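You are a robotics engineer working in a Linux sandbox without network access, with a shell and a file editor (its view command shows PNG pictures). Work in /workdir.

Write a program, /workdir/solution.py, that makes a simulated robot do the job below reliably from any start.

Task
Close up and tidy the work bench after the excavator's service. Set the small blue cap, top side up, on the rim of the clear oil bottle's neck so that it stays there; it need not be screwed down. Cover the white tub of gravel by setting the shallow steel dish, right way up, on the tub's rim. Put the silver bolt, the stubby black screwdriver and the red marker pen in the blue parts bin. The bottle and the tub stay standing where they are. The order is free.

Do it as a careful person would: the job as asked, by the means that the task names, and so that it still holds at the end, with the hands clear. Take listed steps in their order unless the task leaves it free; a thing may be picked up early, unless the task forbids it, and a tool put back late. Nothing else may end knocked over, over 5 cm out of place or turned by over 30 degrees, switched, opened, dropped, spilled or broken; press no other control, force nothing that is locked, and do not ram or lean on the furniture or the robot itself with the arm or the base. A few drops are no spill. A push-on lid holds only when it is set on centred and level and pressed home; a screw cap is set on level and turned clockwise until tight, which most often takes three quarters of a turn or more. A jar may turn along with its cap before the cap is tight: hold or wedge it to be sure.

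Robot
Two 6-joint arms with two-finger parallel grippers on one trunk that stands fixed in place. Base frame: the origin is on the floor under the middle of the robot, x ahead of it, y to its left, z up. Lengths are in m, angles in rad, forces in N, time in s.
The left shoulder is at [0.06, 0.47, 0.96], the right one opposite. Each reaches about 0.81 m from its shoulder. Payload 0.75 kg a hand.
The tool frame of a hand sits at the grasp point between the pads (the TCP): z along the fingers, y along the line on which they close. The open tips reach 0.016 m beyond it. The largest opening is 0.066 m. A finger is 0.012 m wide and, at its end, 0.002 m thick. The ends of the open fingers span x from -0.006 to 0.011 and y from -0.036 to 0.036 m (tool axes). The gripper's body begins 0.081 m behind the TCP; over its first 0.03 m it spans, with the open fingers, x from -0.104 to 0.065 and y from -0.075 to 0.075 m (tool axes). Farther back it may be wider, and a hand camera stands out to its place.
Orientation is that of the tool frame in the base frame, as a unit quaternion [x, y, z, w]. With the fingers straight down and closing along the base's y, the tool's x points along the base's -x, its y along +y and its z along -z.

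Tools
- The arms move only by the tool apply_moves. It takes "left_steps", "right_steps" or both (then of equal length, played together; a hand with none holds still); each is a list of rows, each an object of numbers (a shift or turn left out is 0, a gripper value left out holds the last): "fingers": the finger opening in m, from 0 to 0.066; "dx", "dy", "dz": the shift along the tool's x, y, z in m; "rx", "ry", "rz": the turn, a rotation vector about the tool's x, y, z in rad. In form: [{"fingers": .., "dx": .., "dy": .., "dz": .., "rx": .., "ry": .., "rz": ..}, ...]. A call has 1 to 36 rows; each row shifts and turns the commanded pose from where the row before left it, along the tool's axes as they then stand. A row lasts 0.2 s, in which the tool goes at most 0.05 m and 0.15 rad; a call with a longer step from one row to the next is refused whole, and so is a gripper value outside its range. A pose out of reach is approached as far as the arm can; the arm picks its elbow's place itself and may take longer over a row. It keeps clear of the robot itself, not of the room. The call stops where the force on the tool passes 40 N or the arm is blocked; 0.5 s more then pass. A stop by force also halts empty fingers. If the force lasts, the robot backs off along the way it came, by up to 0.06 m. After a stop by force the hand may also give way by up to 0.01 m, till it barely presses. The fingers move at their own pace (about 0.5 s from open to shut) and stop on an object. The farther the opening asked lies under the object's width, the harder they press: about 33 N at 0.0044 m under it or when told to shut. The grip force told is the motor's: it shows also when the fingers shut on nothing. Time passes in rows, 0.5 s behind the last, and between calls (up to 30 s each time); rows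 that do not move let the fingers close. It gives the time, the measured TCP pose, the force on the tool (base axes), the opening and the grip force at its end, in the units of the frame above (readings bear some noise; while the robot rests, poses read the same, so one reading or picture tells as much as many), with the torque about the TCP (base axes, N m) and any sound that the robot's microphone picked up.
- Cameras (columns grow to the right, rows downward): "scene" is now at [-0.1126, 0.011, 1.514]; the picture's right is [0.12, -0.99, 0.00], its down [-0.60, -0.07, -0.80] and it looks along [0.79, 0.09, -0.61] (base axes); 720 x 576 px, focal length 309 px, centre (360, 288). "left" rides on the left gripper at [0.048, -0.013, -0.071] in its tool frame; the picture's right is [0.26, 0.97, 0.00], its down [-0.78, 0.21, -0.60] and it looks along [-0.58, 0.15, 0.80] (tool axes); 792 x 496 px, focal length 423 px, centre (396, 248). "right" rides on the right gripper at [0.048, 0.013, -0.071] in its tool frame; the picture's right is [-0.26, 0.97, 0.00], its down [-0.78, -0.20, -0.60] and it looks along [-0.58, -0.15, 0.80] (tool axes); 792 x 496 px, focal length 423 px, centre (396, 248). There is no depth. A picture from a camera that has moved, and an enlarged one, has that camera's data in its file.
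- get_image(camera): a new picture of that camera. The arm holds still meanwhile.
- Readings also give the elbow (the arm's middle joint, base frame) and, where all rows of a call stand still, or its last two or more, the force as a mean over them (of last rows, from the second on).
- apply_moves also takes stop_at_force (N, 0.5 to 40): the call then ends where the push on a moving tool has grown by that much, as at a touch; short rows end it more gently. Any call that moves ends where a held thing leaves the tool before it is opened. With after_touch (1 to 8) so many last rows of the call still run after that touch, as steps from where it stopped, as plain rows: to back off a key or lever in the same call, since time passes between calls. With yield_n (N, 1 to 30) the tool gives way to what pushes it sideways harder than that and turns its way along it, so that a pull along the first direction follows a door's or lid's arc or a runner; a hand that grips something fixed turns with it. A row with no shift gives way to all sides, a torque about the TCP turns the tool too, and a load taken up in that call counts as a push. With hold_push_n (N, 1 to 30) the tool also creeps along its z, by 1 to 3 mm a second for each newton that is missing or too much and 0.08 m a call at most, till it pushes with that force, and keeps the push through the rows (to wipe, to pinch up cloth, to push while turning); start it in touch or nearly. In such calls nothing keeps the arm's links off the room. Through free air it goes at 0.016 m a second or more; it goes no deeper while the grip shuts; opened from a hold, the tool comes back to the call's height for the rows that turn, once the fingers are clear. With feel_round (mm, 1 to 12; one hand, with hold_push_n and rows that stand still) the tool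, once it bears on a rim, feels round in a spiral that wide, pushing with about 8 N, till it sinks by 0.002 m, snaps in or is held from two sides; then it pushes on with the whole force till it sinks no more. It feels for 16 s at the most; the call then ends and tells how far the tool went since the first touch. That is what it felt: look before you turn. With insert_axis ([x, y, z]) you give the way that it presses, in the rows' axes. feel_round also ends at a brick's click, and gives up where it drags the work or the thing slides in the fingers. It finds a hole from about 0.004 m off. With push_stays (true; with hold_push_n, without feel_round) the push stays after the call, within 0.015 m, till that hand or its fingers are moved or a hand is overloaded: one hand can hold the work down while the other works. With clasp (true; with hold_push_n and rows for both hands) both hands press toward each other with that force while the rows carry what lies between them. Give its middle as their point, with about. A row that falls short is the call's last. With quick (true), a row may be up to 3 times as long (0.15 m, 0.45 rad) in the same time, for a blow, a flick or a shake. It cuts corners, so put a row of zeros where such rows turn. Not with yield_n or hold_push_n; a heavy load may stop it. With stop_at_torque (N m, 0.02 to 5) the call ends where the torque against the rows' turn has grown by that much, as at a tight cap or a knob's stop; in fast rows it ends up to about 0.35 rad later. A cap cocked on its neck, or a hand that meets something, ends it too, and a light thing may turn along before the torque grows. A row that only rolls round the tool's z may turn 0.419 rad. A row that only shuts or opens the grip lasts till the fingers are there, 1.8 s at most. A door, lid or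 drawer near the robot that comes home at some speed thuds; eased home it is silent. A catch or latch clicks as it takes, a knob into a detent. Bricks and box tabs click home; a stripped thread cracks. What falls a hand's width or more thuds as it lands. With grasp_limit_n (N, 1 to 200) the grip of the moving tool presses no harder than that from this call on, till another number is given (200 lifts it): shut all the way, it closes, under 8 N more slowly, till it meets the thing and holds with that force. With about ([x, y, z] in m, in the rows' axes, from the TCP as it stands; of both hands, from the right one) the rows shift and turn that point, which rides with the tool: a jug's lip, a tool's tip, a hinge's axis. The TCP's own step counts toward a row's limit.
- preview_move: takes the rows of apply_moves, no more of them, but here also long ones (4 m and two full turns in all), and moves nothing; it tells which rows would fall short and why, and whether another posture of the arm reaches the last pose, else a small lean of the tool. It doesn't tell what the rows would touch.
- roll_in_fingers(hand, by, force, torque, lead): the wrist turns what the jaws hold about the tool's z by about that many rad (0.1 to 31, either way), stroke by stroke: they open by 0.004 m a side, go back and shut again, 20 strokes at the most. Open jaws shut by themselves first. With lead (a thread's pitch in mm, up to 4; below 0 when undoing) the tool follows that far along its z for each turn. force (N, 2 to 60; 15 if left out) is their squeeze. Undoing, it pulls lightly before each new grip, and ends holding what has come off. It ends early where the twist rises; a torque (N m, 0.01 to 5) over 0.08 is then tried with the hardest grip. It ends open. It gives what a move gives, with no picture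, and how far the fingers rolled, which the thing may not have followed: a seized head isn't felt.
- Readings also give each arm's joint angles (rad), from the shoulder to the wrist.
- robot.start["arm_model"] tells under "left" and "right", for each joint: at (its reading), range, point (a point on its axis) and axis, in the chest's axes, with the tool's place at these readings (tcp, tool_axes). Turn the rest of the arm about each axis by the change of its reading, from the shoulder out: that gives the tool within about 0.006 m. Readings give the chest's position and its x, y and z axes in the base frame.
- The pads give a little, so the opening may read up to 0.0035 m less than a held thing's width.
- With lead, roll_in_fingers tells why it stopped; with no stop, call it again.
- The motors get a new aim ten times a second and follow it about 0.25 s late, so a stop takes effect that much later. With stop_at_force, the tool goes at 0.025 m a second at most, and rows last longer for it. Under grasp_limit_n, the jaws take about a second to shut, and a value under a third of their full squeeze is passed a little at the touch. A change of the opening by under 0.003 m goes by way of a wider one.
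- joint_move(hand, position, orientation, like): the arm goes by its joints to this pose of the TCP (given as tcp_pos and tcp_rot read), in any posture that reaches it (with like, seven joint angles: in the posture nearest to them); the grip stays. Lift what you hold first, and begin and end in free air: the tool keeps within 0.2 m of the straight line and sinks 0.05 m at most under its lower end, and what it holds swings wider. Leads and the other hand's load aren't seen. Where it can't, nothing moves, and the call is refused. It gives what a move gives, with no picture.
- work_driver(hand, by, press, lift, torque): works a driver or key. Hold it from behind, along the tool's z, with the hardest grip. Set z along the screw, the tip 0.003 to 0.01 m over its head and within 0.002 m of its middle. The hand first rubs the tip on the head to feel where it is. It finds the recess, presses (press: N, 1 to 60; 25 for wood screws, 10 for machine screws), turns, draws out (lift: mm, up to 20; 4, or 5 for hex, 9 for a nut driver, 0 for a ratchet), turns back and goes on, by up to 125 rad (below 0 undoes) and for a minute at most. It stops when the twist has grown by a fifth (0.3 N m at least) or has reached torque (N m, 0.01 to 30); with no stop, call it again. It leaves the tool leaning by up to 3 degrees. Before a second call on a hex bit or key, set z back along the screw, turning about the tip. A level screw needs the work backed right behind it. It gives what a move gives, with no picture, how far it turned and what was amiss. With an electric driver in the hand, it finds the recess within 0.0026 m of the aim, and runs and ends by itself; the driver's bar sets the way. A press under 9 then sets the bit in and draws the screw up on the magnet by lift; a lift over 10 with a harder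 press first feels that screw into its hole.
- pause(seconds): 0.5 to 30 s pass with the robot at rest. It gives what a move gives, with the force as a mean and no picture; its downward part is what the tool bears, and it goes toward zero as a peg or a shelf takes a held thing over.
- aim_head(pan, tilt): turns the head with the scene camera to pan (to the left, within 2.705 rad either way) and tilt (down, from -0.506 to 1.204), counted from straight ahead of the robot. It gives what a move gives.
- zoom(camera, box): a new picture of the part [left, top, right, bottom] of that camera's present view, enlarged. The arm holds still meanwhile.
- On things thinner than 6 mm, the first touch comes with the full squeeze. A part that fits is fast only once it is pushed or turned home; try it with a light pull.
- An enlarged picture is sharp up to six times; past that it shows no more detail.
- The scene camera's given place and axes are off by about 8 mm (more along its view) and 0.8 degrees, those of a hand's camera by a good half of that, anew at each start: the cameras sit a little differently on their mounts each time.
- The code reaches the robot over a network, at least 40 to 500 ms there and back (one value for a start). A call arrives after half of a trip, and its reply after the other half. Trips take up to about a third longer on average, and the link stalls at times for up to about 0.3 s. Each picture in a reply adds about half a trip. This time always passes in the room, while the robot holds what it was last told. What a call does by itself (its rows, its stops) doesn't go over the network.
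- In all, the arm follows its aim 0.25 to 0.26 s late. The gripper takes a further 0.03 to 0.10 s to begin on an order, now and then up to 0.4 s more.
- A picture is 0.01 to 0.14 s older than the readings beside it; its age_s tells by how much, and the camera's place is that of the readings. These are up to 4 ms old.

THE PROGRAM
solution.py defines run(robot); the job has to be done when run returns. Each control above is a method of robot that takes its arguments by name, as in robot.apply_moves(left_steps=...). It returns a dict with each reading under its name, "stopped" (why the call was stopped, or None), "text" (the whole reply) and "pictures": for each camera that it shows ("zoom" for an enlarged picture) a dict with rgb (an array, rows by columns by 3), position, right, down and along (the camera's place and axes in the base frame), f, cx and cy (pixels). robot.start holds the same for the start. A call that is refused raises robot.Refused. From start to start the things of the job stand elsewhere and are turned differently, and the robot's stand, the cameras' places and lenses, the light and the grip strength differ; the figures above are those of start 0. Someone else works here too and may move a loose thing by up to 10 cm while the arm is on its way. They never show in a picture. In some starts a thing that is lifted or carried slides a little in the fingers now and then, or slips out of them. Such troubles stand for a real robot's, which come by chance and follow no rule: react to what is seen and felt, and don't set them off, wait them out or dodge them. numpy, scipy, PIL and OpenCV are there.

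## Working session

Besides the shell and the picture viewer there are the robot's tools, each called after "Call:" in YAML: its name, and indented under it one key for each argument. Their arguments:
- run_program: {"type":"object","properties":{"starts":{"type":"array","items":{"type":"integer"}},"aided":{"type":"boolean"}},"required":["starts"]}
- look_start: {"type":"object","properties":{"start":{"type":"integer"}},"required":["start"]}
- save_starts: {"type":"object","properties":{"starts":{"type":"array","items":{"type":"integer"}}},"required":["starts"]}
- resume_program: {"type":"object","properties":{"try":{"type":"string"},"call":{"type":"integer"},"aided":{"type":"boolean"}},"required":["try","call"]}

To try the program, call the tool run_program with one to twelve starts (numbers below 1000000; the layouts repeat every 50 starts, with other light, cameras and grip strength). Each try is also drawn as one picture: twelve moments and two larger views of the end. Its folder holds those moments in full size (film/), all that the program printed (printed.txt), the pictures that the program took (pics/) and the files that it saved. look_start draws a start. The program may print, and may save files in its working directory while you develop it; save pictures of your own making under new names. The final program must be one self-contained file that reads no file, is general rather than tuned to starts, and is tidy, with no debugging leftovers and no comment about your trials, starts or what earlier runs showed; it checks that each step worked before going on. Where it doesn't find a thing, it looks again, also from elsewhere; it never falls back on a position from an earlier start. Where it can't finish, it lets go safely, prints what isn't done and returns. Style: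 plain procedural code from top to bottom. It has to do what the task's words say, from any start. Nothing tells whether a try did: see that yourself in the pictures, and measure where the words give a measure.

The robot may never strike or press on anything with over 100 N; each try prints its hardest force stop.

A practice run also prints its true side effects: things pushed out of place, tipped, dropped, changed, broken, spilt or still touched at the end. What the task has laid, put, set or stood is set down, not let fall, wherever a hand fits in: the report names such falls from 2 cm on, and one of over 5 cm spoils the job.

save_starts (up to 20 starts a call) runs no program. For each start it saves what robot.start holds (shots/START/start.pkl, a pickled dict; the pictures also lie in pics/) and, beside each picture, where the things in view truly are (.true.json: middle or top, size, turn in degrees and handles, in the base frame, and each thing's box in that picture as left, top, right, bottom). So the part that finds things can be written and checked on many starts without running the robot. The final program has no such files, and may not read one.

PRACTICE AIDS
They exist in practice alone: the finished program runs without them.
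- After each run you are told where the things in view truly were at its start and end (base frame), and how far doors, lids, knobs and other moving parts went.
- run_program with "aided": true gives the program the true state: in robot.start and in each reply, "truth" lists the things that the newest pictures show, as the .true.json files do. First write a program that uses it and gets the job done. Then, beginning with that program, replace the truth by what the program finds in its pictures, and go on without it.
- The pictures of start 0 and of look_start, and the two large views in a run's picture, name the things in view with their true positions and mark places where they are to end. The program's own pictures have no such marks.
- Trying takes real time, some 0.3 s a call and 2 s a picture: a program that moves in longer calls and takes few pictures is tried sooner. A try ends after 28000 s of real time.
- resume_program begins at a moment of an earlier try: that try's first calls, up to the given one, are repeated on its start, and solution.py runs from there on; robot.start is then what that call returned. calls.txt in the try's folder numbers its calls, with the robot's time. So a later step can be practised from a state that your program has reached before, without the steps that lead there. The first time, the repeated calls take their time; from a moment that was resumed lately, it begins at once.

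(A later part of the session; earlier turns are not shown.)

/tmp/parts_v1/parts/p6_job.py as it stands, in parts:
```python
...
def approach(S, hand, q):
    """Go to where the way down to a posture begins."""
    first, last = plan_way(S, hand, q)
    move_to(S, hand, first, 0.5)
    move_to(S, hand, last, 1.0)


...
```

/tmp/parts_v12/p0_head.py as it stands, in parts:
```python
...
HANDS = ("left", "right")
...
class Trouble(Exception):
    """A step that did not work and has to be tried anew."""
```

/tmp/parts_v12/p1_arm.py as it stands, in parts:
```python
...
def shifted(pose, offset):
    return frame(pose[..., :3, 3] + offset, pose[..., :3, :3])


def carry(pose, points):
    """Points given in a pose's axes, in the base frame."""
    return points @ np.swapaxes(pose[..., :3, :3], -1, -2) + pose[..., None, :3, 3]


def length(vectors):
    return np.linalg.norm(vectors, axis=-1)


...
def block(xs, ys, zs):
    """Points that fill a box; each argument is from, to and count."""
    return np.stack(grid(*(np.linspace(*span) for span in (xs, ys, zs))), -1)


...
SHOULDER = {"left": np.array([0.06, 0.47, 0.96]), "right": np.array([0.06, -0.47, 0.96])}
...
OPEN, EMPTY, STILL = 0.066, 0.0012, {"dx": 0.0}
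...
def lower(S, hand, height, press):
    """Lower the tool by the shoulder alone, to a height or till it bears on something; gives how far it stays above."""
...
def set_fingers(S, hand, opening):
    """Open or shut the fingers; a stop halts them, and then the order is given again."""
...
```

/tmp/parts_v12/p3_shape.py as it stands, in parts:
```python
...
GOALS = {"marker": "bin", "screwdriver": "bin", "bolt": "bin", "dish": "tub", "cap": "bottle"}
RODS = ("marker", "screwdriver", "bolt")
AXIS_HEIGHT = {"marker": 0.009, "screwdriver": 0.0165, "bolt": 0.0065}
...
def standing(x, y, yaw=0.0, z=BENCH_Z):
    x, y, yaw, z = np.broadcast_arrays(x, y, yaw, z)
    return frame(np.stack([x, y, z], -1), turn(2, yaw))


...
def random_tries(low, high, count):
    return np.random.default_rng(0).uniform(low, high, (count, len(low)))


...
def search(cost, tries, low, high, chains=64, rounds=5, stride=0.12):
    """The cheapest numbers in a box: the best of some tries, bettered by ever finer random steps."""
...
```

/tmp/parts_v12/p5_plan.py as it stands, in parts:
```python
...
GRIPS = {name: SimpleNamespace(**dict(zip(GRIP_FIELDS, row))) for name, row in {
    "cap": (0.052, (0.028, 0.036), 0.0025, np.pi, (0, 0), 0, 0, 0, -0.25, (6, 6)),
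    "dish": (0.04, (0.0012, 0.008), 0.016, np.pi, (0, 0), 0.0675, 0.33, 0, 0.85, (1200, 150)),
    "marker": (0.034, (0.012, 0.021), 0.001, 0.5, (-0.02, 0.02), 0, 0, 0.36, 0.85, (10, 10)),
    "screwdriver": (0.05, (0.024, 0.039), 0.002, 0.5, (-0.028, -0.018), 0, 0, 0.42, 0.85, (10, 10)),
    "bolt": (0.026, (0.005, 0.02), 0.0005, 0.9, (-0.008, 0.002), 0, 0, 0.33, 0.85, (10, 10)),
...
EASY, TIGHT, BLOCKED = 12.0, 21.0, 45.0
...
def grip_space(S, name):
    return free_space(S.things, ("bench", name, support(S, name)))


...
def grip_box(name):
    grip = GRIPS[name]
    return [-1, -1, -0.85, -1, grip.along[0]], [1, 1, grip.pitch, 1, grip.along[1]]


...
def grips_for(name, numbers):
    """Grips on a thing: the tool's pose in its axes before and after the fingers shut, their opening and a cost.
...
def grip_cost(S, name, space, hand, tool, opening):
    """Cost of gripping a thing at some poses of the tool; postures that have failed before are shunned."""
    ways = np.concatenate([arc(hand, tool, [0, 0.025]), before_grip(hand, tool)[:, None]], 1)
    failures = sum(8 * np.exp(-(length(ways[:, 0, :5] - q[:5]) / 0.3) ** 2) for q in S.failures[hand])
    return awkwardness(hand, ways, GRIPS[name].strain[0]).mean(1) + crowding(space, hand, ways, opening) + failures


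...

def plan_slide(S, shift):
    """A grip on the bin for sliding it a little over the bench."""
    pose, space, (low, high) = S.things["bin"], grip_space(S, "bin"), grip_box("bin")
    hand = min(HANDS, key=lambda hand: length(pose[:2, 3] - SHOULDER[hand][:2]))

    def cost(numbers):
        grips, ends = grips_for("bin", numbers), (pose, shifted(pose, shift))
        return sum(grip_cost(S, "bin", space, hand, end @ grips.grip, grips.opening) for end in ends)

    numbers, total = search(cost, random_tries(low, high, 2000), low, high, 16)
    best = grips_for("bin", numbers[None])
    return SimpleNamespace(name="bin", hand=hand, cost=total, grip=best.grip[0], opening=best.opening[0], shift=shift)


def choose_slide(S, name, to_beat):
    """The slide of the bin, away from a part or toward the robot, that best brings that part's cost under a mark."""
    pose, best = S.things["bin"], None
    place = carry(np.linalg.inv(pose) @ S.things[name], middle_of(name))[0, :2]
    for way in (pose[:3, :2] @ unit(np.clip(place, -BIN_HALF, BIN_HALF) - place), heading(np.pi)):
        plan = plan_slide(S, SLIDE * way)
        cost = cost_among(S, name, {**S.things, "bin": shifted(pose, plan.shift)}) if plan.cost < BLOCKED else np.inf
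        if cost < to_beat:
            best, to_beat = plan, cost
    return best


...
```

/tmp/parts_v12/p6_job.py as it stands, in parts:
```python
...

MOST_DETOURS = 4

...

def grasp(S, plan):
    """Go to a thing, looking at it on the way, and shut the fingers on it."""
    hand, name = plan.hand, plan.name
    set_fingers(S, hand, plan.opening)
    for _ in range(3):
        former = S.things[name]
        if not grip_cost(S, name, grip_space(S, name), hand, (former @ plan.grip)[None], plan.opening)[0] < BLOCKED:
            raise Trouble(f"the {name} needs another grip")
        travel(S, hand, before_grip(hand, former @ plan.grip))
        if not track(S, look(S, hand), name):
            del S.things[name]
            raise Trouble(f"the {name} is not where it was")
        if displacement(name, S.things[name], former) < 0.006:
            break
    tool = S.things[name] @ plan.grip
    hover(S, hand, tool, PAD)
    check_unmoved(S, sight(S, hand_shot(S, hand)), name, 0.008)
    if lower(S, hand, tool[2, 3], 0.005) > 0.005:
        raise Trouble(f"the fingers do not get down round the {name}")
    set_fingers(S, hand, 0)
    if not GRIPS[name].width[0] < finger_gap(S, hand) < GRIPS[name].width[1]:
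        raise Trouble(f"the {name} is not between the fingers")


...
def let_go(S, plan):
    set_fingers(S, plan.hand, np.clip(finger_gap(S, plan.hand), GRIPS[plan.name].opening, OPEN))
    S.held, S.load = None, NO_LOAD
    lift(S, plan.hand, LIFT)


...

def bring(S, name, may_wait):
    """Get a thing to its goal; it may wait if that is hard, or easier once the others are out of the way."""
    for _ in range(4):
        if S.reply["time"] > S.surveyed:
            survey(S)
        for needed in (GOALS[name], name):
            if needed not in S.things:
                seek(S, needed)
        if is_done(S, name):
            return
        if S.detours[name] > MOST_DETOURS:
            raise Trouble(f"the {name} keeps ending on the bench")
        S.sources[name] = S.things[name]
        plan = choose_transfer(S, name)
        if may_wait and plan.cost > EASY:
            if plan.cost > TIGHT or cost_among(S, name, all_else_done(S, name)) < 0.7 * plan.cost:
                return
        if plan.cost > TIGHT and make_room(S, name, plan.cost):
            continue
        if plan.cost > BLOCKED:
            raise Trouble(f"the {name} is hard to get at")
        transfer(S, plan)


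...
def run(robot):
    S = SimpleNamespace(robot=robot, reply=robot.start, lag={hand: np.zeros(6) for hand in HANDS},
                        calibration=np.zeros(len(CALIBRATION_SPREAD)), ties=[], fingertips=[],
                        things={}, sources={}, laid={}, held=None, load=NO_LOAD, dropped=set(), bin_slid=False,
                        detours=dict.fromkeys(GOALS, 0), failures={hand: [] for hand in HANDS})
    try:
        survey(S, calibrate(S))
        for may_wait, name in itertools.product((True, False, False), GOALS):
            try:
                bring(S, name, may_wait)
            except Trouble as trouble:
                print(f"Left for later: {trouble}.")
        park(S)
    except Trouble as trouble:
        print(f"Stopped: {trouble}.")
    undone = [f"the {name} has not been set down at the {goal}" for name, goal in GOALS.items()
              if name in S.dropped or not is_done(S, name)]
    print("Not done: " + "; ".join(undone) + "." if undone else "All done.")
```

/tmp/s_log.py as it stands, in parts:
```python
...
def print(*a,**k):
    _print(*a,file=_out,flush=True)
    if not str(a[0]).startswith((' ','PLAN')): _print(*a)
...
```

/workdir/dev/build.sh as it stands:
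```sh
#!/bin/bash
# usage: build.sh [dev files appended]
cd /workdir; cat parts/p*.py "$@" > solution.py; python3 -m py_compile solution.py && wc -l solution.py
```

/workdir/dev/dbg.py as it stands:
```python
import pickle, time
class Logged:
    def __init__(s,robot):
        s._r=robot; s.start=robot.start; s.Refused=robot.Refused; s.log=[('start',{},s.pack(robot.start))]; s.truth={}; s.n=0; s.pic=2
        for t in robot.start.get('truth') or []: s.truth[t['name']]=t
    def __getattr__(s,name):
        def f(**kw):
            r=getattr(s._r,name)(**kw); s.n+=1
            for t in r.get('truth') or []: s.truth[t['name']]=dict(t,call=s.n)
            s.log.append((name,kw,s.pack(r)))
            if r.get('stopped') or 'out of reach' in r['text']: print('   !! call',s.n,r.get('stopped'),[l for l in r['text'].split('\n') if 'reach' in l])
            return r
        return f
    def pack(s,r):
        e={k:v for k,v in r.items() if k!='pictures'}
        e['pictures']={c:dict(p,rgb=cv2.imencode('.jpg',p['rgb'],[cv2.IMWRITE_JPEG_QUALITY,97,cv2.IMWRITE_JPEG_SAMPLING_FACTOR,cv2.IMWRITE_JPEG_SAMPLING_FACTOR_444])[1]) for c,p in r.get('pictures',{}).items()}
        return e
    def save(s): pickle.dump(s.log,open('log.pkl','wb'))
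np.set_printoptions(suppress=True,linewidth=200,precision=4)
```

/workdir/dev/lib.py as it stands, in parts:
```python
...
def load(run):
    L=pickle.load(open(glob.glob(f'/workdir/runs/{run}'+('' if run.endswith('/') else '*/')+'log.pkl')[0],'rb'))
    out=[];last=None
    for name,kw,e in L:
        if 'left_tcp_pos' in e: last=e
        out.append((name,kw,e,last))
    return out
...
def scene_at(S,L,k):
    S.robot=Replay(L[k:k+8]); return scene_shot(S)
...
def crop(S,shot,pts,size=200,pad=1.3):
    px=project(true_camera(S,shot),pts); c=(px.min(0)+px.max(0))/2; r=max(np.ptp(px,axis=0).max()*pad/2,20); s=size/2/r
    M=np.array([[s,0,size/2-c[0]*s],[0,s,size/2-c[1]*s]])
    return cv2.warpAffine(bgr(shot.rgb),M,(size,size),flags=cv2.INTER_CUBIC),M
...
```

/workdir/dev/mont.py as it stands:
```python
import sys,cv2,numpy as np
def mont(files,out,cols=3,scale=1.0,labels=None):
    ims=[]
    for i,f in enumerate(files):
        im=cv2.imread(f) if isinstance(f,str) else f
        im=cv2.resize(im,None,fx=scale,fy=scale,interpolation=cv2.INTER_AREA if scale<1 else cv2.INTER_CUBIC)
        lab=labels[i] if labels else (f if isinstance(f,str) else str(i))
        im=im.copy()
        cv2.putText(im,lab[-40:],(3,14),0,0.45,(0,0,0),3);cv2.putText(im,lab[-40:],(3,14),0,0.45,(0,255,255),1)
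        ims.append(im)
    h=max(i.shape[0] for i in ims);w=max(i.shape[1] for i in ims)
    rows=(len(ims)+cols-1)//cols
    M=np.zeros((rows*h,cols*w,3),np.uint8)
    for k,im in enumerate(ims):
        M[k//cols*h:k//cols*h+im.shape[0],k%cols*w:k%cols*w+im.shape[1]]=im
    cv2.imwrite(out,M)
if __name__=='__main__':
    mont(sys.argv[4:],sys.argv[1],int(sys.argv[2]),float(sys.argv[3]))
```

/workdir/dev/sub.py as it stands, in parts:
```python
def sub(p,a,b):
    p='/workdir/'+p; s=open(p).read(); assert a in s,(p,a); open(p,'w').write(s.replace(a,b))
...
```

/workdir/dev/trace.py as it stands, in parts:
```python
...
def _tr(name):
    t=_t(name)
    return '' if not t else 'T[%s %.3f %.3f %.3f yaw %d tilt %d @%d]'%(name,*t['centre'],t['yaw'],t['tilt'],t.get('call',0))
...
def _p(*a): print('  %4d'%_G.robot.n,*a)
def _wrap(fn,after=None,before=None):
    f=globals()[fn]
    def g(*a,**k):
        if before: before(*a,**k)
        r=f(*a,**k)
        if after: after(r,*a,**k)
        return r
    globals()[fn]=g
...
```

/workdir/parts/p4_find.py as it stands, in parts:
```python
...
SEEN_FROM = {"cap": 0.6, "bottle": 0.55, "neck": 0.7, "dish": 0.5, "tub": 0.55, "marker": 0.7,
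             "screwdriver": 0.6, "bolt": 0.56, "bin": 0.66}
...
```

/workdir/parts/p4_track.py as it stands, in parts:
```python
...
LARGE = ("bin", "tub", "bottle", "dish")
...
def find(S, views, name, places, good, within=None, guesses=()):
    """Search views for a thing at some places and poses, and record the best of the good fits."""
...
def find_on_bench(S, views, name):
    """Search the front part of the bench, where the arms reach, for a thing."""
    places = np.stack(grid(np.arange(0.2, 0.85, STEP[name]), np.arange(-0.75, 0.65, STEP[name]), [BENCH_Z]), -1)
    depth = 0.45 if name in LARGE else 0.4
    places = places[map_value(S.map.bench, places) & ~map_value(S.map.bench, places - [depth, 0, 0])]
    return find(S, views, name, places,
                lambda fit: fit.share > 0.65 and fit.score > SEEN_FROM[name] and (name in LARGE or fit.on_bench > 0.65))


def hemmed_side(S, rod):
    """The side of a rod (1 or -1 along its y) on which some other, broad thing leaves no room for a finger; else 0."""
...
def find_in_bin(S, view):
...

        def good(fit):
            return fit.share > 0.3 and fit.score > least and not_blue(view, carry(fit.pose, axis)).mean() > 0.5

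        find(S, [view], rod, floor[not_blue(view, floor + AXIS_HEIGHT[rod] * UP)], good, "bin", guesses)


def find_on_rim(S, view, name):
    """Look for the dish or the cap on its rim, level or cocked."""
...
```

```bash
cd /workdir && ls runs | tail -15; grep -n "PLAN\|Starting\|Left\|Trying\|find marker" runs/038_start143/trace.txt | cut -c1-200 | head -60; cat parts/p2_cam.py | sed -n 1,140p
```

```text
037_start97
037_start98
037_start99
038_start140
038_start141
038_start142
038_start143
038_start144
038_start145
038_start146
038_start149
038_start189
038_start196
038_start197
038_start198
5:    42 find marker 1 None err [ 0.9 -0.5  0. ] yaw -0 tilt 0/0 0.86/0.75/1.0* | 0.59/1.00/1.0 | 0.52/0.86/1.0
10:PLAN 42 marker left bin 4.9 [-0.4  -0.68 -0.37 -0.25  0.   -0.04 -0.    2.18  0.37  0.01  0.01  0.  ] T[marker 0.538 0.430 0.909 yaw -82 tilt 0 @42]
12:Starting over: the marker is not where it was.
14:    57 find marker 1 None NOT FOUND T[marker 0.596 0.475 0.909 yaw -82 tilt 162 @57] 0.86/0.88/0.5 | 0.69/0.80/0.5 | 0.65/0.84/0.5
15:    57 find marker 0  NOT FOUND T[marker 0.596 0.475 0.909 yaw -82 tilt 162 @57] 
18:    60 find marker 1 left NOT FOUND T[marker 0.596 0.475 0.909 yaw -82 tilt 162 @60] 
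19:    85 find marker 10 left err [0.3 0.5 0. ] yaw 1 tilt 0/162 0.79/1.00/0.8* | 0.77/0.98/0.6 | 0.60/0.95/0.7
20:PLAN 85 marker left bin 4.4 [ 0.35 -0.23 -0.14  0.48  0.02 -0.   -0.    2.2   0.01 -0.    0.    0.  ] T[marker 0.596 0.475 0.909 yaw -82 tilt 162 @85]
27:Starting over: the fingers do not get down round the marker.
30:PLAN 115 marker left bin 4.5 [ 0.26 -0.39 -0.56  0.35  0.01 -0.01 -0.    2.24  0.36  0.16  0.    0.  ] T[marker 0.596 0.475 0.909 yaw -82 tilt 162 @115]
37:Starting over: the fingers do not get down round the marker.
40:PLAN 141 marker left bin 6.1 [ 0.07  0.   -0.31  0.5  -0.01  0.03  0.    2.07  0.01 -0.14  0.    0.  ] T[marker 0.596 0.475 0.909 yaw -82 tilt 162 @141]
47:Starting over: the fingers do not get down round the marker.
51:PLAN 170 screwdriver left bin 0.8 [-0.4   0.87  0.03  0.14 -0.02  0.    0.   -1.22 -0.03  0.22  0.    0.  ] T[screwdriver 0.374 0.104 0.916 yaw 98 tilt 0 @170]
73:PLAN 221 bolt left bin 2.9 [-0.34 -0.05 -0.68  0.4  -0.01 -0.06  0.02  2.2   0.32  0.22  0.    0.  ] T[bolt 0.427 -0.119 0.909 yaw -53 tilt 0 @221]
95:PLAN 269 dish left tub 11.9 [ 0.19  0.6   0.82  0.58  0.    0.    0.   -0.86  0.    0.    0.    0.  ] T[dish 0.626 0.068 0.921 yaw -17 tilt 0 @269]
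116:PLAN 319 cap right bottle 0.2 [ 0.05 -1.   -0.25  0.06  0.    0.    0.    0.37  0.    0.    0.    0.  ] T[cap 0.540 -0.400 0.908 yaw -90 tilt 0 @319]
146:PLAN 386 marker left bin 10.3 [ 0.41 -0.38 -0.54  0.98  0.02 -0.04  0.    2.28  0.02 -0.    0.01  0.  ] T[marker 0.596 0.475 0.909 yaw -82 tilt 162 @386]
153:Starting over: the marker is not between the fingers.
157:PLAN 414 marker left bin 9.0 [ 0.48 -0.68 -0.06  0.86  0.   -0.02  0.    2.09 -0.1  -0.    0.01  0.  ] T[marker 0.607 0.474 0.909 yaw -90 tilt 179 @414]
164:Starting over: the fingers do not get down round the marker.
168:PLAN 441 marker left bin 10.1 [-0.51  0.77 -0.37  0.82  0.01 -0.04 -0.    0.96  0.06 -0.22  0.    0.  ] T[marker 0.607 0.474 0.909 yaw -90 tilt 179 @441]
175:Starting over: the fingers do not get down round the marker.
179:PLAN 467 marker left bin 10.7 [-0.07 -0.49 -0.28 -0.58 -0.02 -0.03  0.    2.24  0.33  0.09  0.01  0.  ] T[marker 0.607 0.474 0.909 yaw -90 tilt 179 @467]
186:Starting over: the fingers do not get down round the marker.
190:PLAN 493 marker left bin 11.3 [-0.04  0.99 -0.22  1.   -0.01  0.05  0.   -2.16 -0.34 -0.07  0.01  0.  ] T[marker 0.607 0.474 0.909 yaw -90 tilt 179 @493]
197:Starting over: the marker is not between the fingers.
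201:PLAN 519 marker left bin 12.9 [ 0.49 -0.55 -0.65  0.25  0.02 -0.04  0.    2.18  0.39  0.09  0.01  0.  ] T[marker 0.616 0.474 0.908 yaw -88 tilt 162 @519]
208:Starting over: the fingers do not get down round the marker.
213:PLAN 549 marker left bin 12.7 [-0.34  0.67 -0.18  0.44  0.01 -0.05  0.    0.98  0.29 -0.07  0.01  0.  ] T[marker 0.616 0.474 0.908 yaw -88 tilt 162 @549]
220:Starting over: the fingers do not get down round the marker.
225:PLAN 578 marker left bin 12.8 [-0.23  0.42 -0.58  0.64 -0.02 -0.05  0.    0.95  0.39 -0.02  0.02  0.  ] T[marker 0.616 0.474 0.908 yaw -88 tilt 162 @578]
232:Starting over: the fingers do not get down round the marker.
# ---------------------------------------------------------------- cameras and their calibration

MOUNT = {"left": frame([0.048, -0.0127, -0.071], rotation([-0.5436, -0.4189, 1.2644])),
         "right": frame([0.048, 0.0127, -0.071], rotation([-0.4482, -0.5828, 1.7590]))}
# The calibration holds shift and turn of the scene camera, then for each arm the offsets
# of its joints, shift and turn of its camera, and shift and turn of its foot.
ARM_PART = {"left": slice(6, 24), "right": slice(24, 42)}
CALIBRATION_SPREAD = np.array([0.008] * 3 + [0.014] * 3 + 2 * (
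    [0.01, 0.01, 0.015, 0.04, 0.04, 0.05] + [0.004] * 3 + [0.007] * 3 + [0.004, 0.003, 0.002, 0.006, 0.006, 0.001]))
FINGER_CORNER = np.array([0.0083, 0.001, 0.016])
FINGER = np.array([[-0.0025, 0, 0.016], [0.0085, 0, 0.016], [-0.0025, 0.0012, 0.016], [0.0085, 0.0012, 0.016],
                   [-0.021, 0.005, -0.06], [0.025, 0.006, -0.06], [-0.021, 0.032, -0.06], [0.025, 0.032, -0.06]])
KNUCKLE = np.array([[x, y, z] for y in (0.006, 0.028)
                    for x, z in ((0, -0.037), (0.02, -0.037), (0.026, -0.044), (0.029, -0.052), (0.029, -0.06))])
CELL = 0.001
MAP_CORNER, MAP_SHAPE = np.array([0.95, 0.85]), (780, 1700)


def camera_of(picture):
    axes = np.stack([picture["right"], picture["down"], picture["along"]], 1)
    return SimpleNamespace(pose=frame(picture["position"], Rotation.from_matrix(axes).as_matrix()),
                           f=picture["f"], centre=np.array([picture["cx"], picture["cy"]]) - 0.5)


def project(camera, points):
    local = (points - camera.pose[:3, 3]) @ camera.pose[:3, :3]
    return camera.centre + camera.f * local[..., :2] / np.maximum(local[..., 2:], 0.005)


def on_level(camera, pixels, height=BENCH_Z):
    """Where the rays of these pixels meet a level plane."""
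    rays = (np.asarray(pixels) - camera.centre) / camera.f @ camera.pose[:3, :2].T + camera.pose[:3, 2]
    return camera.pose[:3, 3] + rays * (height - camera.pose[2, 3]) / np.minimum(rays[..., 2:], -1e-3)


def mount_of(hand, calibration):
    numbers = calibration[ARM_PART[hand]]
    return frame(MOUNT[hand][:3, 3] + numbers[6:9], rotation(numbers[9:12]) @ MOUNT[hand][:3, :3])


def true_camera(S, shot, calibration=None):
    """The camera of a shot, corrected by the calibration."""
    calibration = S.calibration if calibration is None else calibration
    pose = shot.given.pose
    if shot.hand is None:
        pose = frame(pose[:3, 3] + calibration[:3], rotation(calibration[3:6]) @ pose[:3, :3])
    else:
        pose = tool_for_reading(shot.hand, shot.q, calibration) @ shot.rest @ mount_of(shot.hand, calibration)
    return SimpleNamespace(pose=pose, f=shot.given.f, centre=shot.given.centre)


def scene_shot(S, lefts=(0, 180, 360, 540), tops=(144, 288)):
    """Enlarged scene pictures, by default of the whole bench, joined into one."""
    rows = [[S.robot.zoom(camera="scene", box=[left, top, left + 180, top + 144])["pictures"]["zoom"]
             for left in lefts] for top in tops]
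    rgb = np.vstack([np.hstack([picture["rgb"] for picture in row]) for row in rows])
    return SimpleNamespace(hand=None, given=camera_of(rows[0][0]), rgb=rgb, seen=np.ones(rgb.shape[:2], bool))


def hand_shot(S, hand):
    picture = S.robot.get_image(camera=hand)["pictures"][hand]
    given, q = camera_of(picture), read_joints(S, hand)
    rest = np.linalg.inv(tool_at(hand, q)) @ given.pose @ np.linalg.inv(MOUNT[hand])
    return SimpleNamespace(hand=hand, given=given, rgb=picture["rgb"], seen=~finger_mask(S, hand), q=q, rest=rest,
                           gap=finger_gap(S, hand))


def tool_camera(S, hand, calibration=None):
    """A hand's camera in the axes of its own tool."""
    camera = camera_of(S.robot.start["pictures"][hand])
    camera.pose = mount_of(hand, S.calibration if calibration is None else calibration)
    return camera


def finger_points(points, side, gap):
    return (points + np.multiply.outer(gap, [0, 0.5, 0])) * [1, side, 1]


def outline_mask(camera, points, shape, margin=0):
    """The pixels that a convex body covers."""
    hull = cv2.convexHull(np.clip(project(camera, points), -2e4, 2e4).astype(np.float32))
    mask = cv2.fillConvexPoly(np.zeros(shape, np.uint8), np.round(hull).astype(np.int32), 1)
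    if margin:
        cv2.polylines(mask, [np.round(hull).astype(np.int32)], True, 1, 2 * margin)
    return mask > 0


def finger_mask(S, hand):
    camera, shape = tool_camera(S, hand), S.robot.start["pictures"][hand]["rgb"].shape[:2]
    return np.any([outline_mask(camera, finger_points(part, side, finger_gap(S, hand)), shape, 4)
                   for side in (-1, 1) for part in (FINGER, KNUCKLE)], 0)


def fingertip_pixels(S, shots):
    """The outer corners of the open fingertips: what stays dark in all the shots."""
    camera, gap = tool_camera(S, shots[0].hand), shots[0].gap
    light = blur(np.max([shot.rgb.max(2) for shot in shots], 0), 0.7)
    found = []
    for side in (-1, 1):
        tip, beyond = project(camera, finger_points(FINGER_CORNER + [[0, 0, 0], [0.002, -0.0005, 0.002]], side, gap))
        rows, columns = np.mgrid[:light.shape[0], :light.shape[1]]
        near = np.hypot(columns - tip[0], rows - tip[1]) < 90
        dark = morph(light < np.percentile(light[near], [5, 80]).mean(), cv2.MORPH_OPEN, 3)
        labels = cv2.connectedComponents(dark.astype(np.uint8))[1]
        finger = near & dark & (labels == np.bincount(labels[near & dark]).argmax())
        pixels = np.c_[columns[finger], rows[finger]]
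        ahead = pixels @ unit(beyond - tip)
        found.append(pixels[ahead > ahead.max() - 1].mean(0))
    return SimpleNamespace(shot=shots[0], pixels=np.array(found))


def cell_points(view, cells):
    """Bench points of a top view's cells (column, row)."""
    cells = np.asarray(cells, float)
    return np.concatenate([view.corner - cells[..., ::-1] * CELL, np.full(cells.shape[:-1] + (1,), BENCH_Z)], -1)


def top_view(S, shot):
    """A shot redrawn on the bench's plane, with far things at the top."""
    camera = true_camera(S, shot)
    rows, columns = np.nonzero(shot.seen[::8, ::8])
    points = on_level(camera, 8 * np.c_[columns, rows])[:, :2]
    reach = 2.2 * (camera.pose[2, 3] - BENCH_Z)
    points = np.clip(points, camera.pose[:2, 3] - reach, camera.pose[:2, 3] + reach)
    cells = np.clip((MAP_CORNER - points) / CELL, 0, MAP_SHAPE).astype(int)
    first = np.minimum(cells.min(0), np.array(MAP_SHAPE) - 16)
    size = np.maximum(cells.max(0) - first, 16)
    view = SimpleNamespace(shot=shot, camera=camera, first=first, corner=MAP_CORNER - first * CELL)
    points = cell_points(view, np.stack(np.meshgrid(np.arange(size[1]), np.arange(size[0])), -1))
    pixels = project(camera, points).astype(np.float32)
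    view.rgb = cv2.remap(shot.rgb, pixels, None, cv2.INTER_LINEAR).astype(np.float32)
    view.seen = cv2.remap(shot.seen.astype(np.uint8) * 255, pixels, None, cv2.INTER_LINEAR) == 255
    view.seen &= length(points[..., :2] - camera.pose[:2, 3]) < reach
    return view


def blur(image, sigma):
    return cv2.GaussianBlur(image.astype(np.float32), (0, 0), sigma)
```

```bash
cd /workdir && cat dev/pics.py; sed -n 20,30p runs/038_start143/trace.txt | cut -c1-200; python3 - <<'E'
exec(open('/workdir/dev/lib.py').read())
L=load('038_start143/')
print([ (k,e[1].get('tag')) for k,e in enumerate(L) if e[0]=='get_image' and (85<k<115 or 519<k<549)])
st=pickle.load(open('/workdir/runs/038_start143/states.pkl','rb')); print(sorted(st))
ims=[]
for k in (115,519):
    S=SimpleNamespace(**pickle.loads(st[k])); S.scene=scene_at(S,L,k-7)
    ims.append(crop(S,S.scene,carry(S.things['marker'],block((-.15,.15,2),(-.15,.15,2),(0,0,1))),600,1.0)[0])
cv2.imwrite('view/a.png',np.hstack(ims))
E
```

```text
exec(open('/workdir/dev/lib.py').read())
L=load(sys.argv[1]); ks=[int(k) for k in sys.argv[2].split(',')]; sc=float(sys.argv[3]) if len(sys.argv)>3 else 0.6
mont([bgr(rgb(list(L[k][2]['pictures'].values())[0])) for k in ks],'/workdir/view/m.png',int(sys.argv[4]) if len(sys.argv)>4 else 3,sc,[f"{k} {L[k][1].get('tag')}" for k in ks])
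PLAN 85 marker left bin 4.4 [ 0.35 -0.23 -0.14  0.48  0.02 -0.   -0.    2.2   0.01 -0.    0.    0.  ] T[marker 0.596 0.475 0.909 yaw -82 tilt 162 @85]
    89 expect marker left sc 0.88 sh 0.60 there err [-0.8  0.2  0. ] yaw -0 tilt 0/162
    90 aim [-0.   0.3] above 36.3
    96 lower left 6.6 T[marker 0.596 0.475 0.909 yaw -82 tilt 162 @96] 
   101 aim [ 0.1 -1.9] above 14.1
   102 expect marker left sc 0.87 sh 0.53 there err [-1.   1.1  0. ] yaw -0 tilt 0/162
   104 lower left 14.0 T[marker 0.596 0.475 0.909 yaw -82 tilt 162 @104] 
Starting over: the fingers do not get down round the marker.
   106 let go T[marker 0.596 0.475 0.909 yaw -82 tilt 162 @106] T[bin 0.560 0.260 0.962 yaw -90 tilt 0 @106]
   115 survey [] missing [] cpu 44 MB 516 t 245.0
PLAN 115 marker left bin 4.5 [ 0.26 -0.39 -0.56  0.35  0.01 -0.01 -0.    2.24  0.36  0.16  0.    0.  ] T[marker 0.596 0.475 0.909 yaw -82 tilt 162 @115]
[(89, 'grasp<pick_up'), (102, 'grasp<pick_up'), (522, 'grasp<pick_up'), (536, 'grasp<pick_up')]
[42, 57, 115, 141, 170, 221, 269, 319, 386, 414, 441, 467, 493, 519, 549, 578, 611]
```

View /workdir/view/a.png

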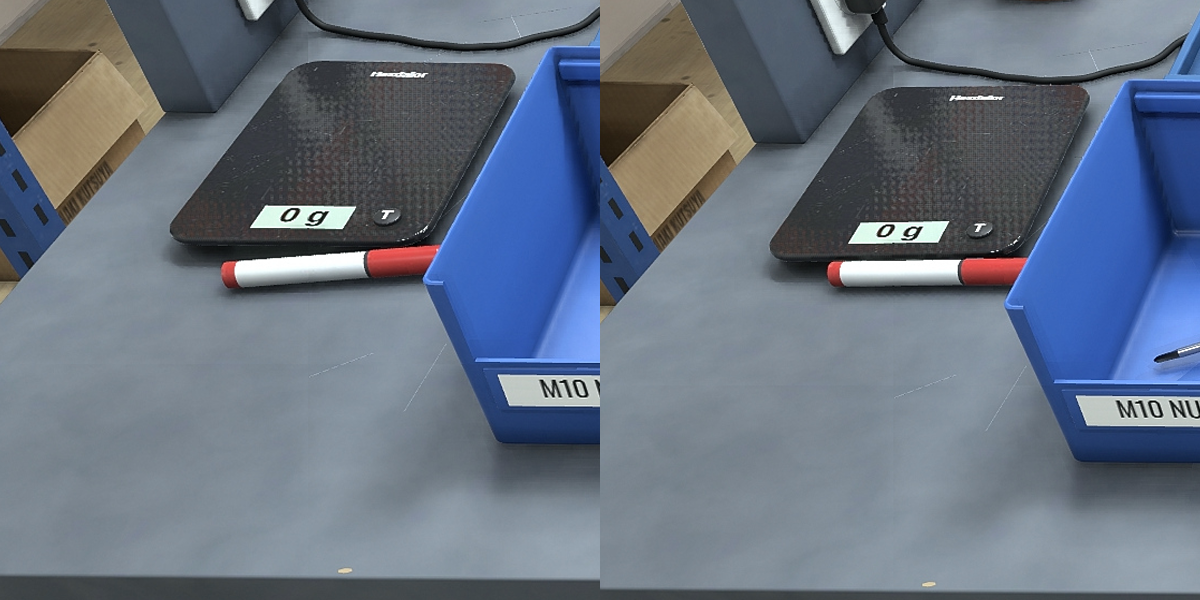

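```bash
cd /workdir && python3 - <<'E'
exec(open('/workdir/dev/sub.py').read())
s=open('parts/p5_plan.py').read()
a=s.index('def plan_slide'); b=s.index('def choose_slide')
s=s[:a]+'''def plan_grip(S, name, poses, box, opening):
    """The grip of the nearer hand on a thing that goes best with all of some poses of that thing."""
    space, hand = grip_space(S, name), min(HANDS, key=lambda hand: length(poses[0][:2, 3] - SHOULDER[hand][:2]))

    def cost(numbers):
        return sum(grip_cost(S, name, space, hand, pose @ grips_for(name, numbers).grip, opening) for pose in poses)

    numbers, total = search(cost, random_tries(*box, 2000), *box, 16)
    best = grips_for(name, numbers[None])
    return SimpleNamespace(name=name, hand=hand, cost=total, grip=best.grip[0], opening=opening)


def plan_rake(S, rod, side):
    """A pose of the wide open hand with one fingertip close beside a rod, which it draws along as the hand closes."""
    aside = standing(0, side * (0.9 * AXIS_HEIGHT[rod] - OPEN / 2), 0, AXIS_HEIGHT[rod])
    plan = plan_grip(S, rod, [S.things[rod] @ aside], np.multiply(grip_box(rod), [0, 1, 1, 0, 1]), OPEN)
    plan.grip = aside @ plan.grip
    return plan


def plan_slide(S, shift):
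    """A grip on the bin for sliding it a little over the bench."""
    pose = S.things["bin"]
    plan = plan_grip(S, "bin", [pose, shifted(pose, shift)], grip_box("bin"), GRIPS["bin"].opening)
    plan.shift = shift
    return plan


'''+s[b:]
open('parts/p5_plan.py','w').write(s)
sub('parts/p6_job.py','''def grasp(S, plan):
    """Go to a thing, looking at it on the way, and shut the fingers on it."""''','''def approach(S, plan):
    """Lower the open fingers round a thing, looking at it on the way; gives how far they stay above their aim."""''')
sub('parts/p6_job.py','''    if lower(S, hand, tool[2, 3], 0.005) > 0.005:
        raise Trouble(f"the fingers do not get down round the {name}")
''','''    return lower(S, hand, tool[2, 3], 0.005)


def grasp(S, plan):
    hand, name = plan.hand, plan.name
    if approach(S, plan) > 0.005:
        raise Trouble(f"the fingers do not get down round the {name}")
''')
sub('parts/p6_job.py','''def bring(S, name, may_wait):''','''def rake(S, name):
    """Draw a rod away from something that it lies against; tells whether that was tried."""
    side = name in RODS and S.rakes[name] < MOST_RAKES and hemmed_side(S, name)
    plan = side and plan_rake(S, name, side)
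    if not plan or plan.cost > BLOCKED:
        return False
    S.rakes[name] += 1
    try:
        approach(S, plan)
        set_fingers(S, plan.hand, GRIPS[name].width[1])
    finally:
        let_go(S, plan)
    return True


def bring(S, name, may_wait):''')
sub('parts/p6_job.py','''        S.sources[name] = S.things[name]
        plan = choose''','''        if rake(S, name):
            continue
        S.sources[name] = S.things[name]
        plan = choose''')
sub('parts/p6_job.py','MOST_DETOURS = 4','MOST_DETOURS, MOST_RAKES = 4, 3')
sub('parts/p6_job.py','''                        detours=dict.fromkeys(GOALS, 0), failures={hand: [] for hand in HANDS})''','''                        detours=dict.fromkeys(GOALS, 0), rakes=dict.fromkeys(RODS, 0),
                        failures={hand: [] for hand in HANDS})''')
sub('parts/p4_track.py','''    return find(S, views, name, places,
                lambda fit: fit.share > 0.65 and fit.score > SEEN_FROM[name] and (name in LARGE or fit.on_bench > 0.65))
''','''
    def good(fit):
        clearer = 0 if name in LARGE or fit.on_bench > 0.65 else 0.1 if fit.on_bench > 0.35 else np.inf
        return fit.share > 0.65 and fit.score > SEEN_FROM[name] + clearer

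    return find(S, views, name, places, good)
''')
E
ls dev/replan.py; cat dev/d1.py | head -40; grep -l resume dev/* ; grep -l "states.pkl" dev/*
```

```text
dev/replan.py
exec(open('/workdir/dev/lib.py').read())
for run in sorted(glob.glob('/workdir/runs/01[23]_start*')):
    run=run.split('/')[-1]+'/'; L=load(run)
    S=SimpleNamespace(calibration=pickle.load(open(f'/workdir/runs/{run}cal.pkl','rb')),ties=[],fingertips=[],things={})
    k0=[i for i,e in enumerate(L) if e[0]=='zoom'][0]; S.scene=scene_at(S,L,k0); draw_map(S); T={}
    for k,e in enumerate(L):
        T.update(truth_things(e[2].get('truth') or []))
        if e[0]=='get_image' and 'pick_up' in e[1].get('tag','') and 'check_load' not in e[1]['tag']:
            st=pickle.loads(e[1]['state']); S.things=st['things']; S.calibration=st['calibration']
            shot=shot_at(S,L,k); tool=true_tool(S,shot.hand)
            if 'dish' not in S.things or length((tool-S.things['dish'])[:2,3])>0.12 or abs(shot.gap-0.04)>0.003: continue
            view=sight(S,shot); out='%s %d eye z %.0f'%(run,k,1000*(view.camera.pose[2,3]-0.942))
            g=(S.things['tub']-T['tub'])[:3,3]*[1,1,0]; S.things['dish']=shifted(T['dish'],g)
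            for fr in (None,np.diag([.0075,.0075,.005,0,0,0])[:3],np.diag([.0075,.0075,.005,0.04,0.04,0])[:5]):
                f=expect(S,view,'dish',fr); out+=' | %.2f/%.2f %s'%(f.score,f.share,((f.pose-S.things['dish'])[:3,3]*1000).round(0))
            print(out,flush=True)
dev/dense.py
dev/hemtest.py
dev/near.py
dev/replan.py
dev/rim.py
dev/trace.py
```

```bash
cd /workdir && cat > dev/resume.py <<'E'
_run2=run
def run(robot):
    if 'left' not in robot.start.get('pictures',{}) or 'right' not in robot.start['pictures'] or 'left_tcp_pos' not in robot.start:
        r=robot.pause(seconds=0.5); r['pictures']={h:robot.get_image(camera=h)['pictures'][h] for h in HANDS}
        robot.start.update(r)
    _run2(robot)
E
cat >> dev/trace.py <<'E'
_wrap('plan_rake',lambda r,S,rod,side:(setattr(_G,'name',rod),_p('RAKE plan',rod,side,r.hand,'%.1f'%r.cost,_tr(rod))))
E
dev/build.sh dev/dbg.py dev/trace.py dev/resume.py; sed -n '45,58p;508,520p' runs/038_start143/calls.txt | cut -c1-100
```

```text
1980 solution.py
45 102.2 s apply_moves
46 102.7 s get_image
47 105.4 s apply_moves
48 109.2 s apply_moves
49 110.7 s apply_moves
50 111.2 s zoom
51 111.8 s zoom
52 112.6 s zoom
53 113.2 s zoom
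54 114.0 s zoom
55 114.7 s zoom
56 115.4 s zoom
57 116.1 s zoom
58 123.1 s apply_moves
508 902.9 s apply_moves
509 905.3 s apply_moves
510 909.4 s apply_moves
511 910.8 s apply_moves
512 911.2 s zoom
513 911.9 s zoom
514 912.6 s zoom
515 913.3 s zoom
516 914.0 s zoom
517 914.6 s zoom
518 915.2 s zoom
519 915.9 s zoom
520 934.9 s apply_moves
```

Call:
resume_program:
  try: "038_start143"
  call: 511
  aided: true

```text
start 143: the program ran to its end; ended at 1504 s after 283 calls; force stops 2, the hardest at 40 N; side effects: none; picture: runs/039_start143/film.png
truly, at the start (base frame, m): lid middle [0.54, -0.4, 0.908], turned -90.0 degrees; bottle of hydraulic oil middle [0.484, -0.23, 0.994], turned -81.0 degrees; steel parts dish middle [0.626, 0.068, 0.921], turned -17.0 degrees; tub of model gravel middle [0.54, -0.1, 0.943], turned -90.0 degrees; marker pen middle [0.538, 0.43, 0.909], turned -82.0 degrees; parts bin middle [0.56, 0.26, 0.962], turned -90.0 degrees; stubby screwdriver middle [0.374, 0.104, 0.916], turned 98.0 degrees; bolt middle [0.427, -0.119, 0.909], turned -53.0 degrees; kitchen scale tare button middle [0.634, 0.455, 0.919], slid to -0.0 (shut 0.0, open 0.002)
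truly, at the end (base frame, m): lid middle [0.487, -0.231, 1.086], turned -69.0 degrees; bottle of hydraulic oil middle [0.487, -0.231, 0.994], turned -80.0 degrees; steel parts dish middle [0.539, -0.094, 0.996], turned -70.0 degrees; tub of model gravel middle [0.54, -0.1, 0.943], turned -90.0 degrees; marker pen middle [0.505, 0.263, 0.914], turned -110.0 degrees; parts bin middle [0.56, 0.26, 0.962], turned -90.0 degrees; stubby screwdriver middle [0.548, 0.258, 0.92], turned 108.0 degrees; bolt middle [0.624, 0.229, 0.913], turned -56.0 degrees; kitchen scale tare button middle [0.65, 0.454, 0.919], slid to -0.0 (shut 0.0, open 0.002)
truly, parts that move: kitchen scale tare button slides from 0 (shut) to 2 (open) mm: -0 at the start, -0 to -0 on the way, -0 at the end; left bench drawer slides from 0 (shut) to 340 (open) mm: 0 at the start, 0 to 0 on the way, 0 at the end; right bench drawer slides from 0 (shut) to 340 (open) mm: 0 at the start, 0 to 0 on the way, 0 at the end; oil flow dial turns from -120 (shut) to 120 (open) degrees: 0 at the start, 0 to 0 on the way, 0 at the end; transmitter power switch slides from -12 (shut) to 0 (open) mm: -0 at the start, -0 to -0 on the way, -0 at the end; right stick sideways turns from 0 (shut) to 25 (open) degrees: -0 at the start, -0 to -0 on the way, -0 at the end; right stick turns from 0 (shut) to 25 (open) degrees: 0 at the start, 0 to 0 on the way, 0 at the end; right track lever turns from 0 (shut) to 25 (open) degrees: 0 at the start, 0 to 0 on the way, 0 at the end
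Left for later: the tub is nowhere to be seen.
Left for later: the tub is nowhere to be seen.
Left for later: the tub is nowhere to be seen.
Not done: the dish has not been set down at the tub.
```

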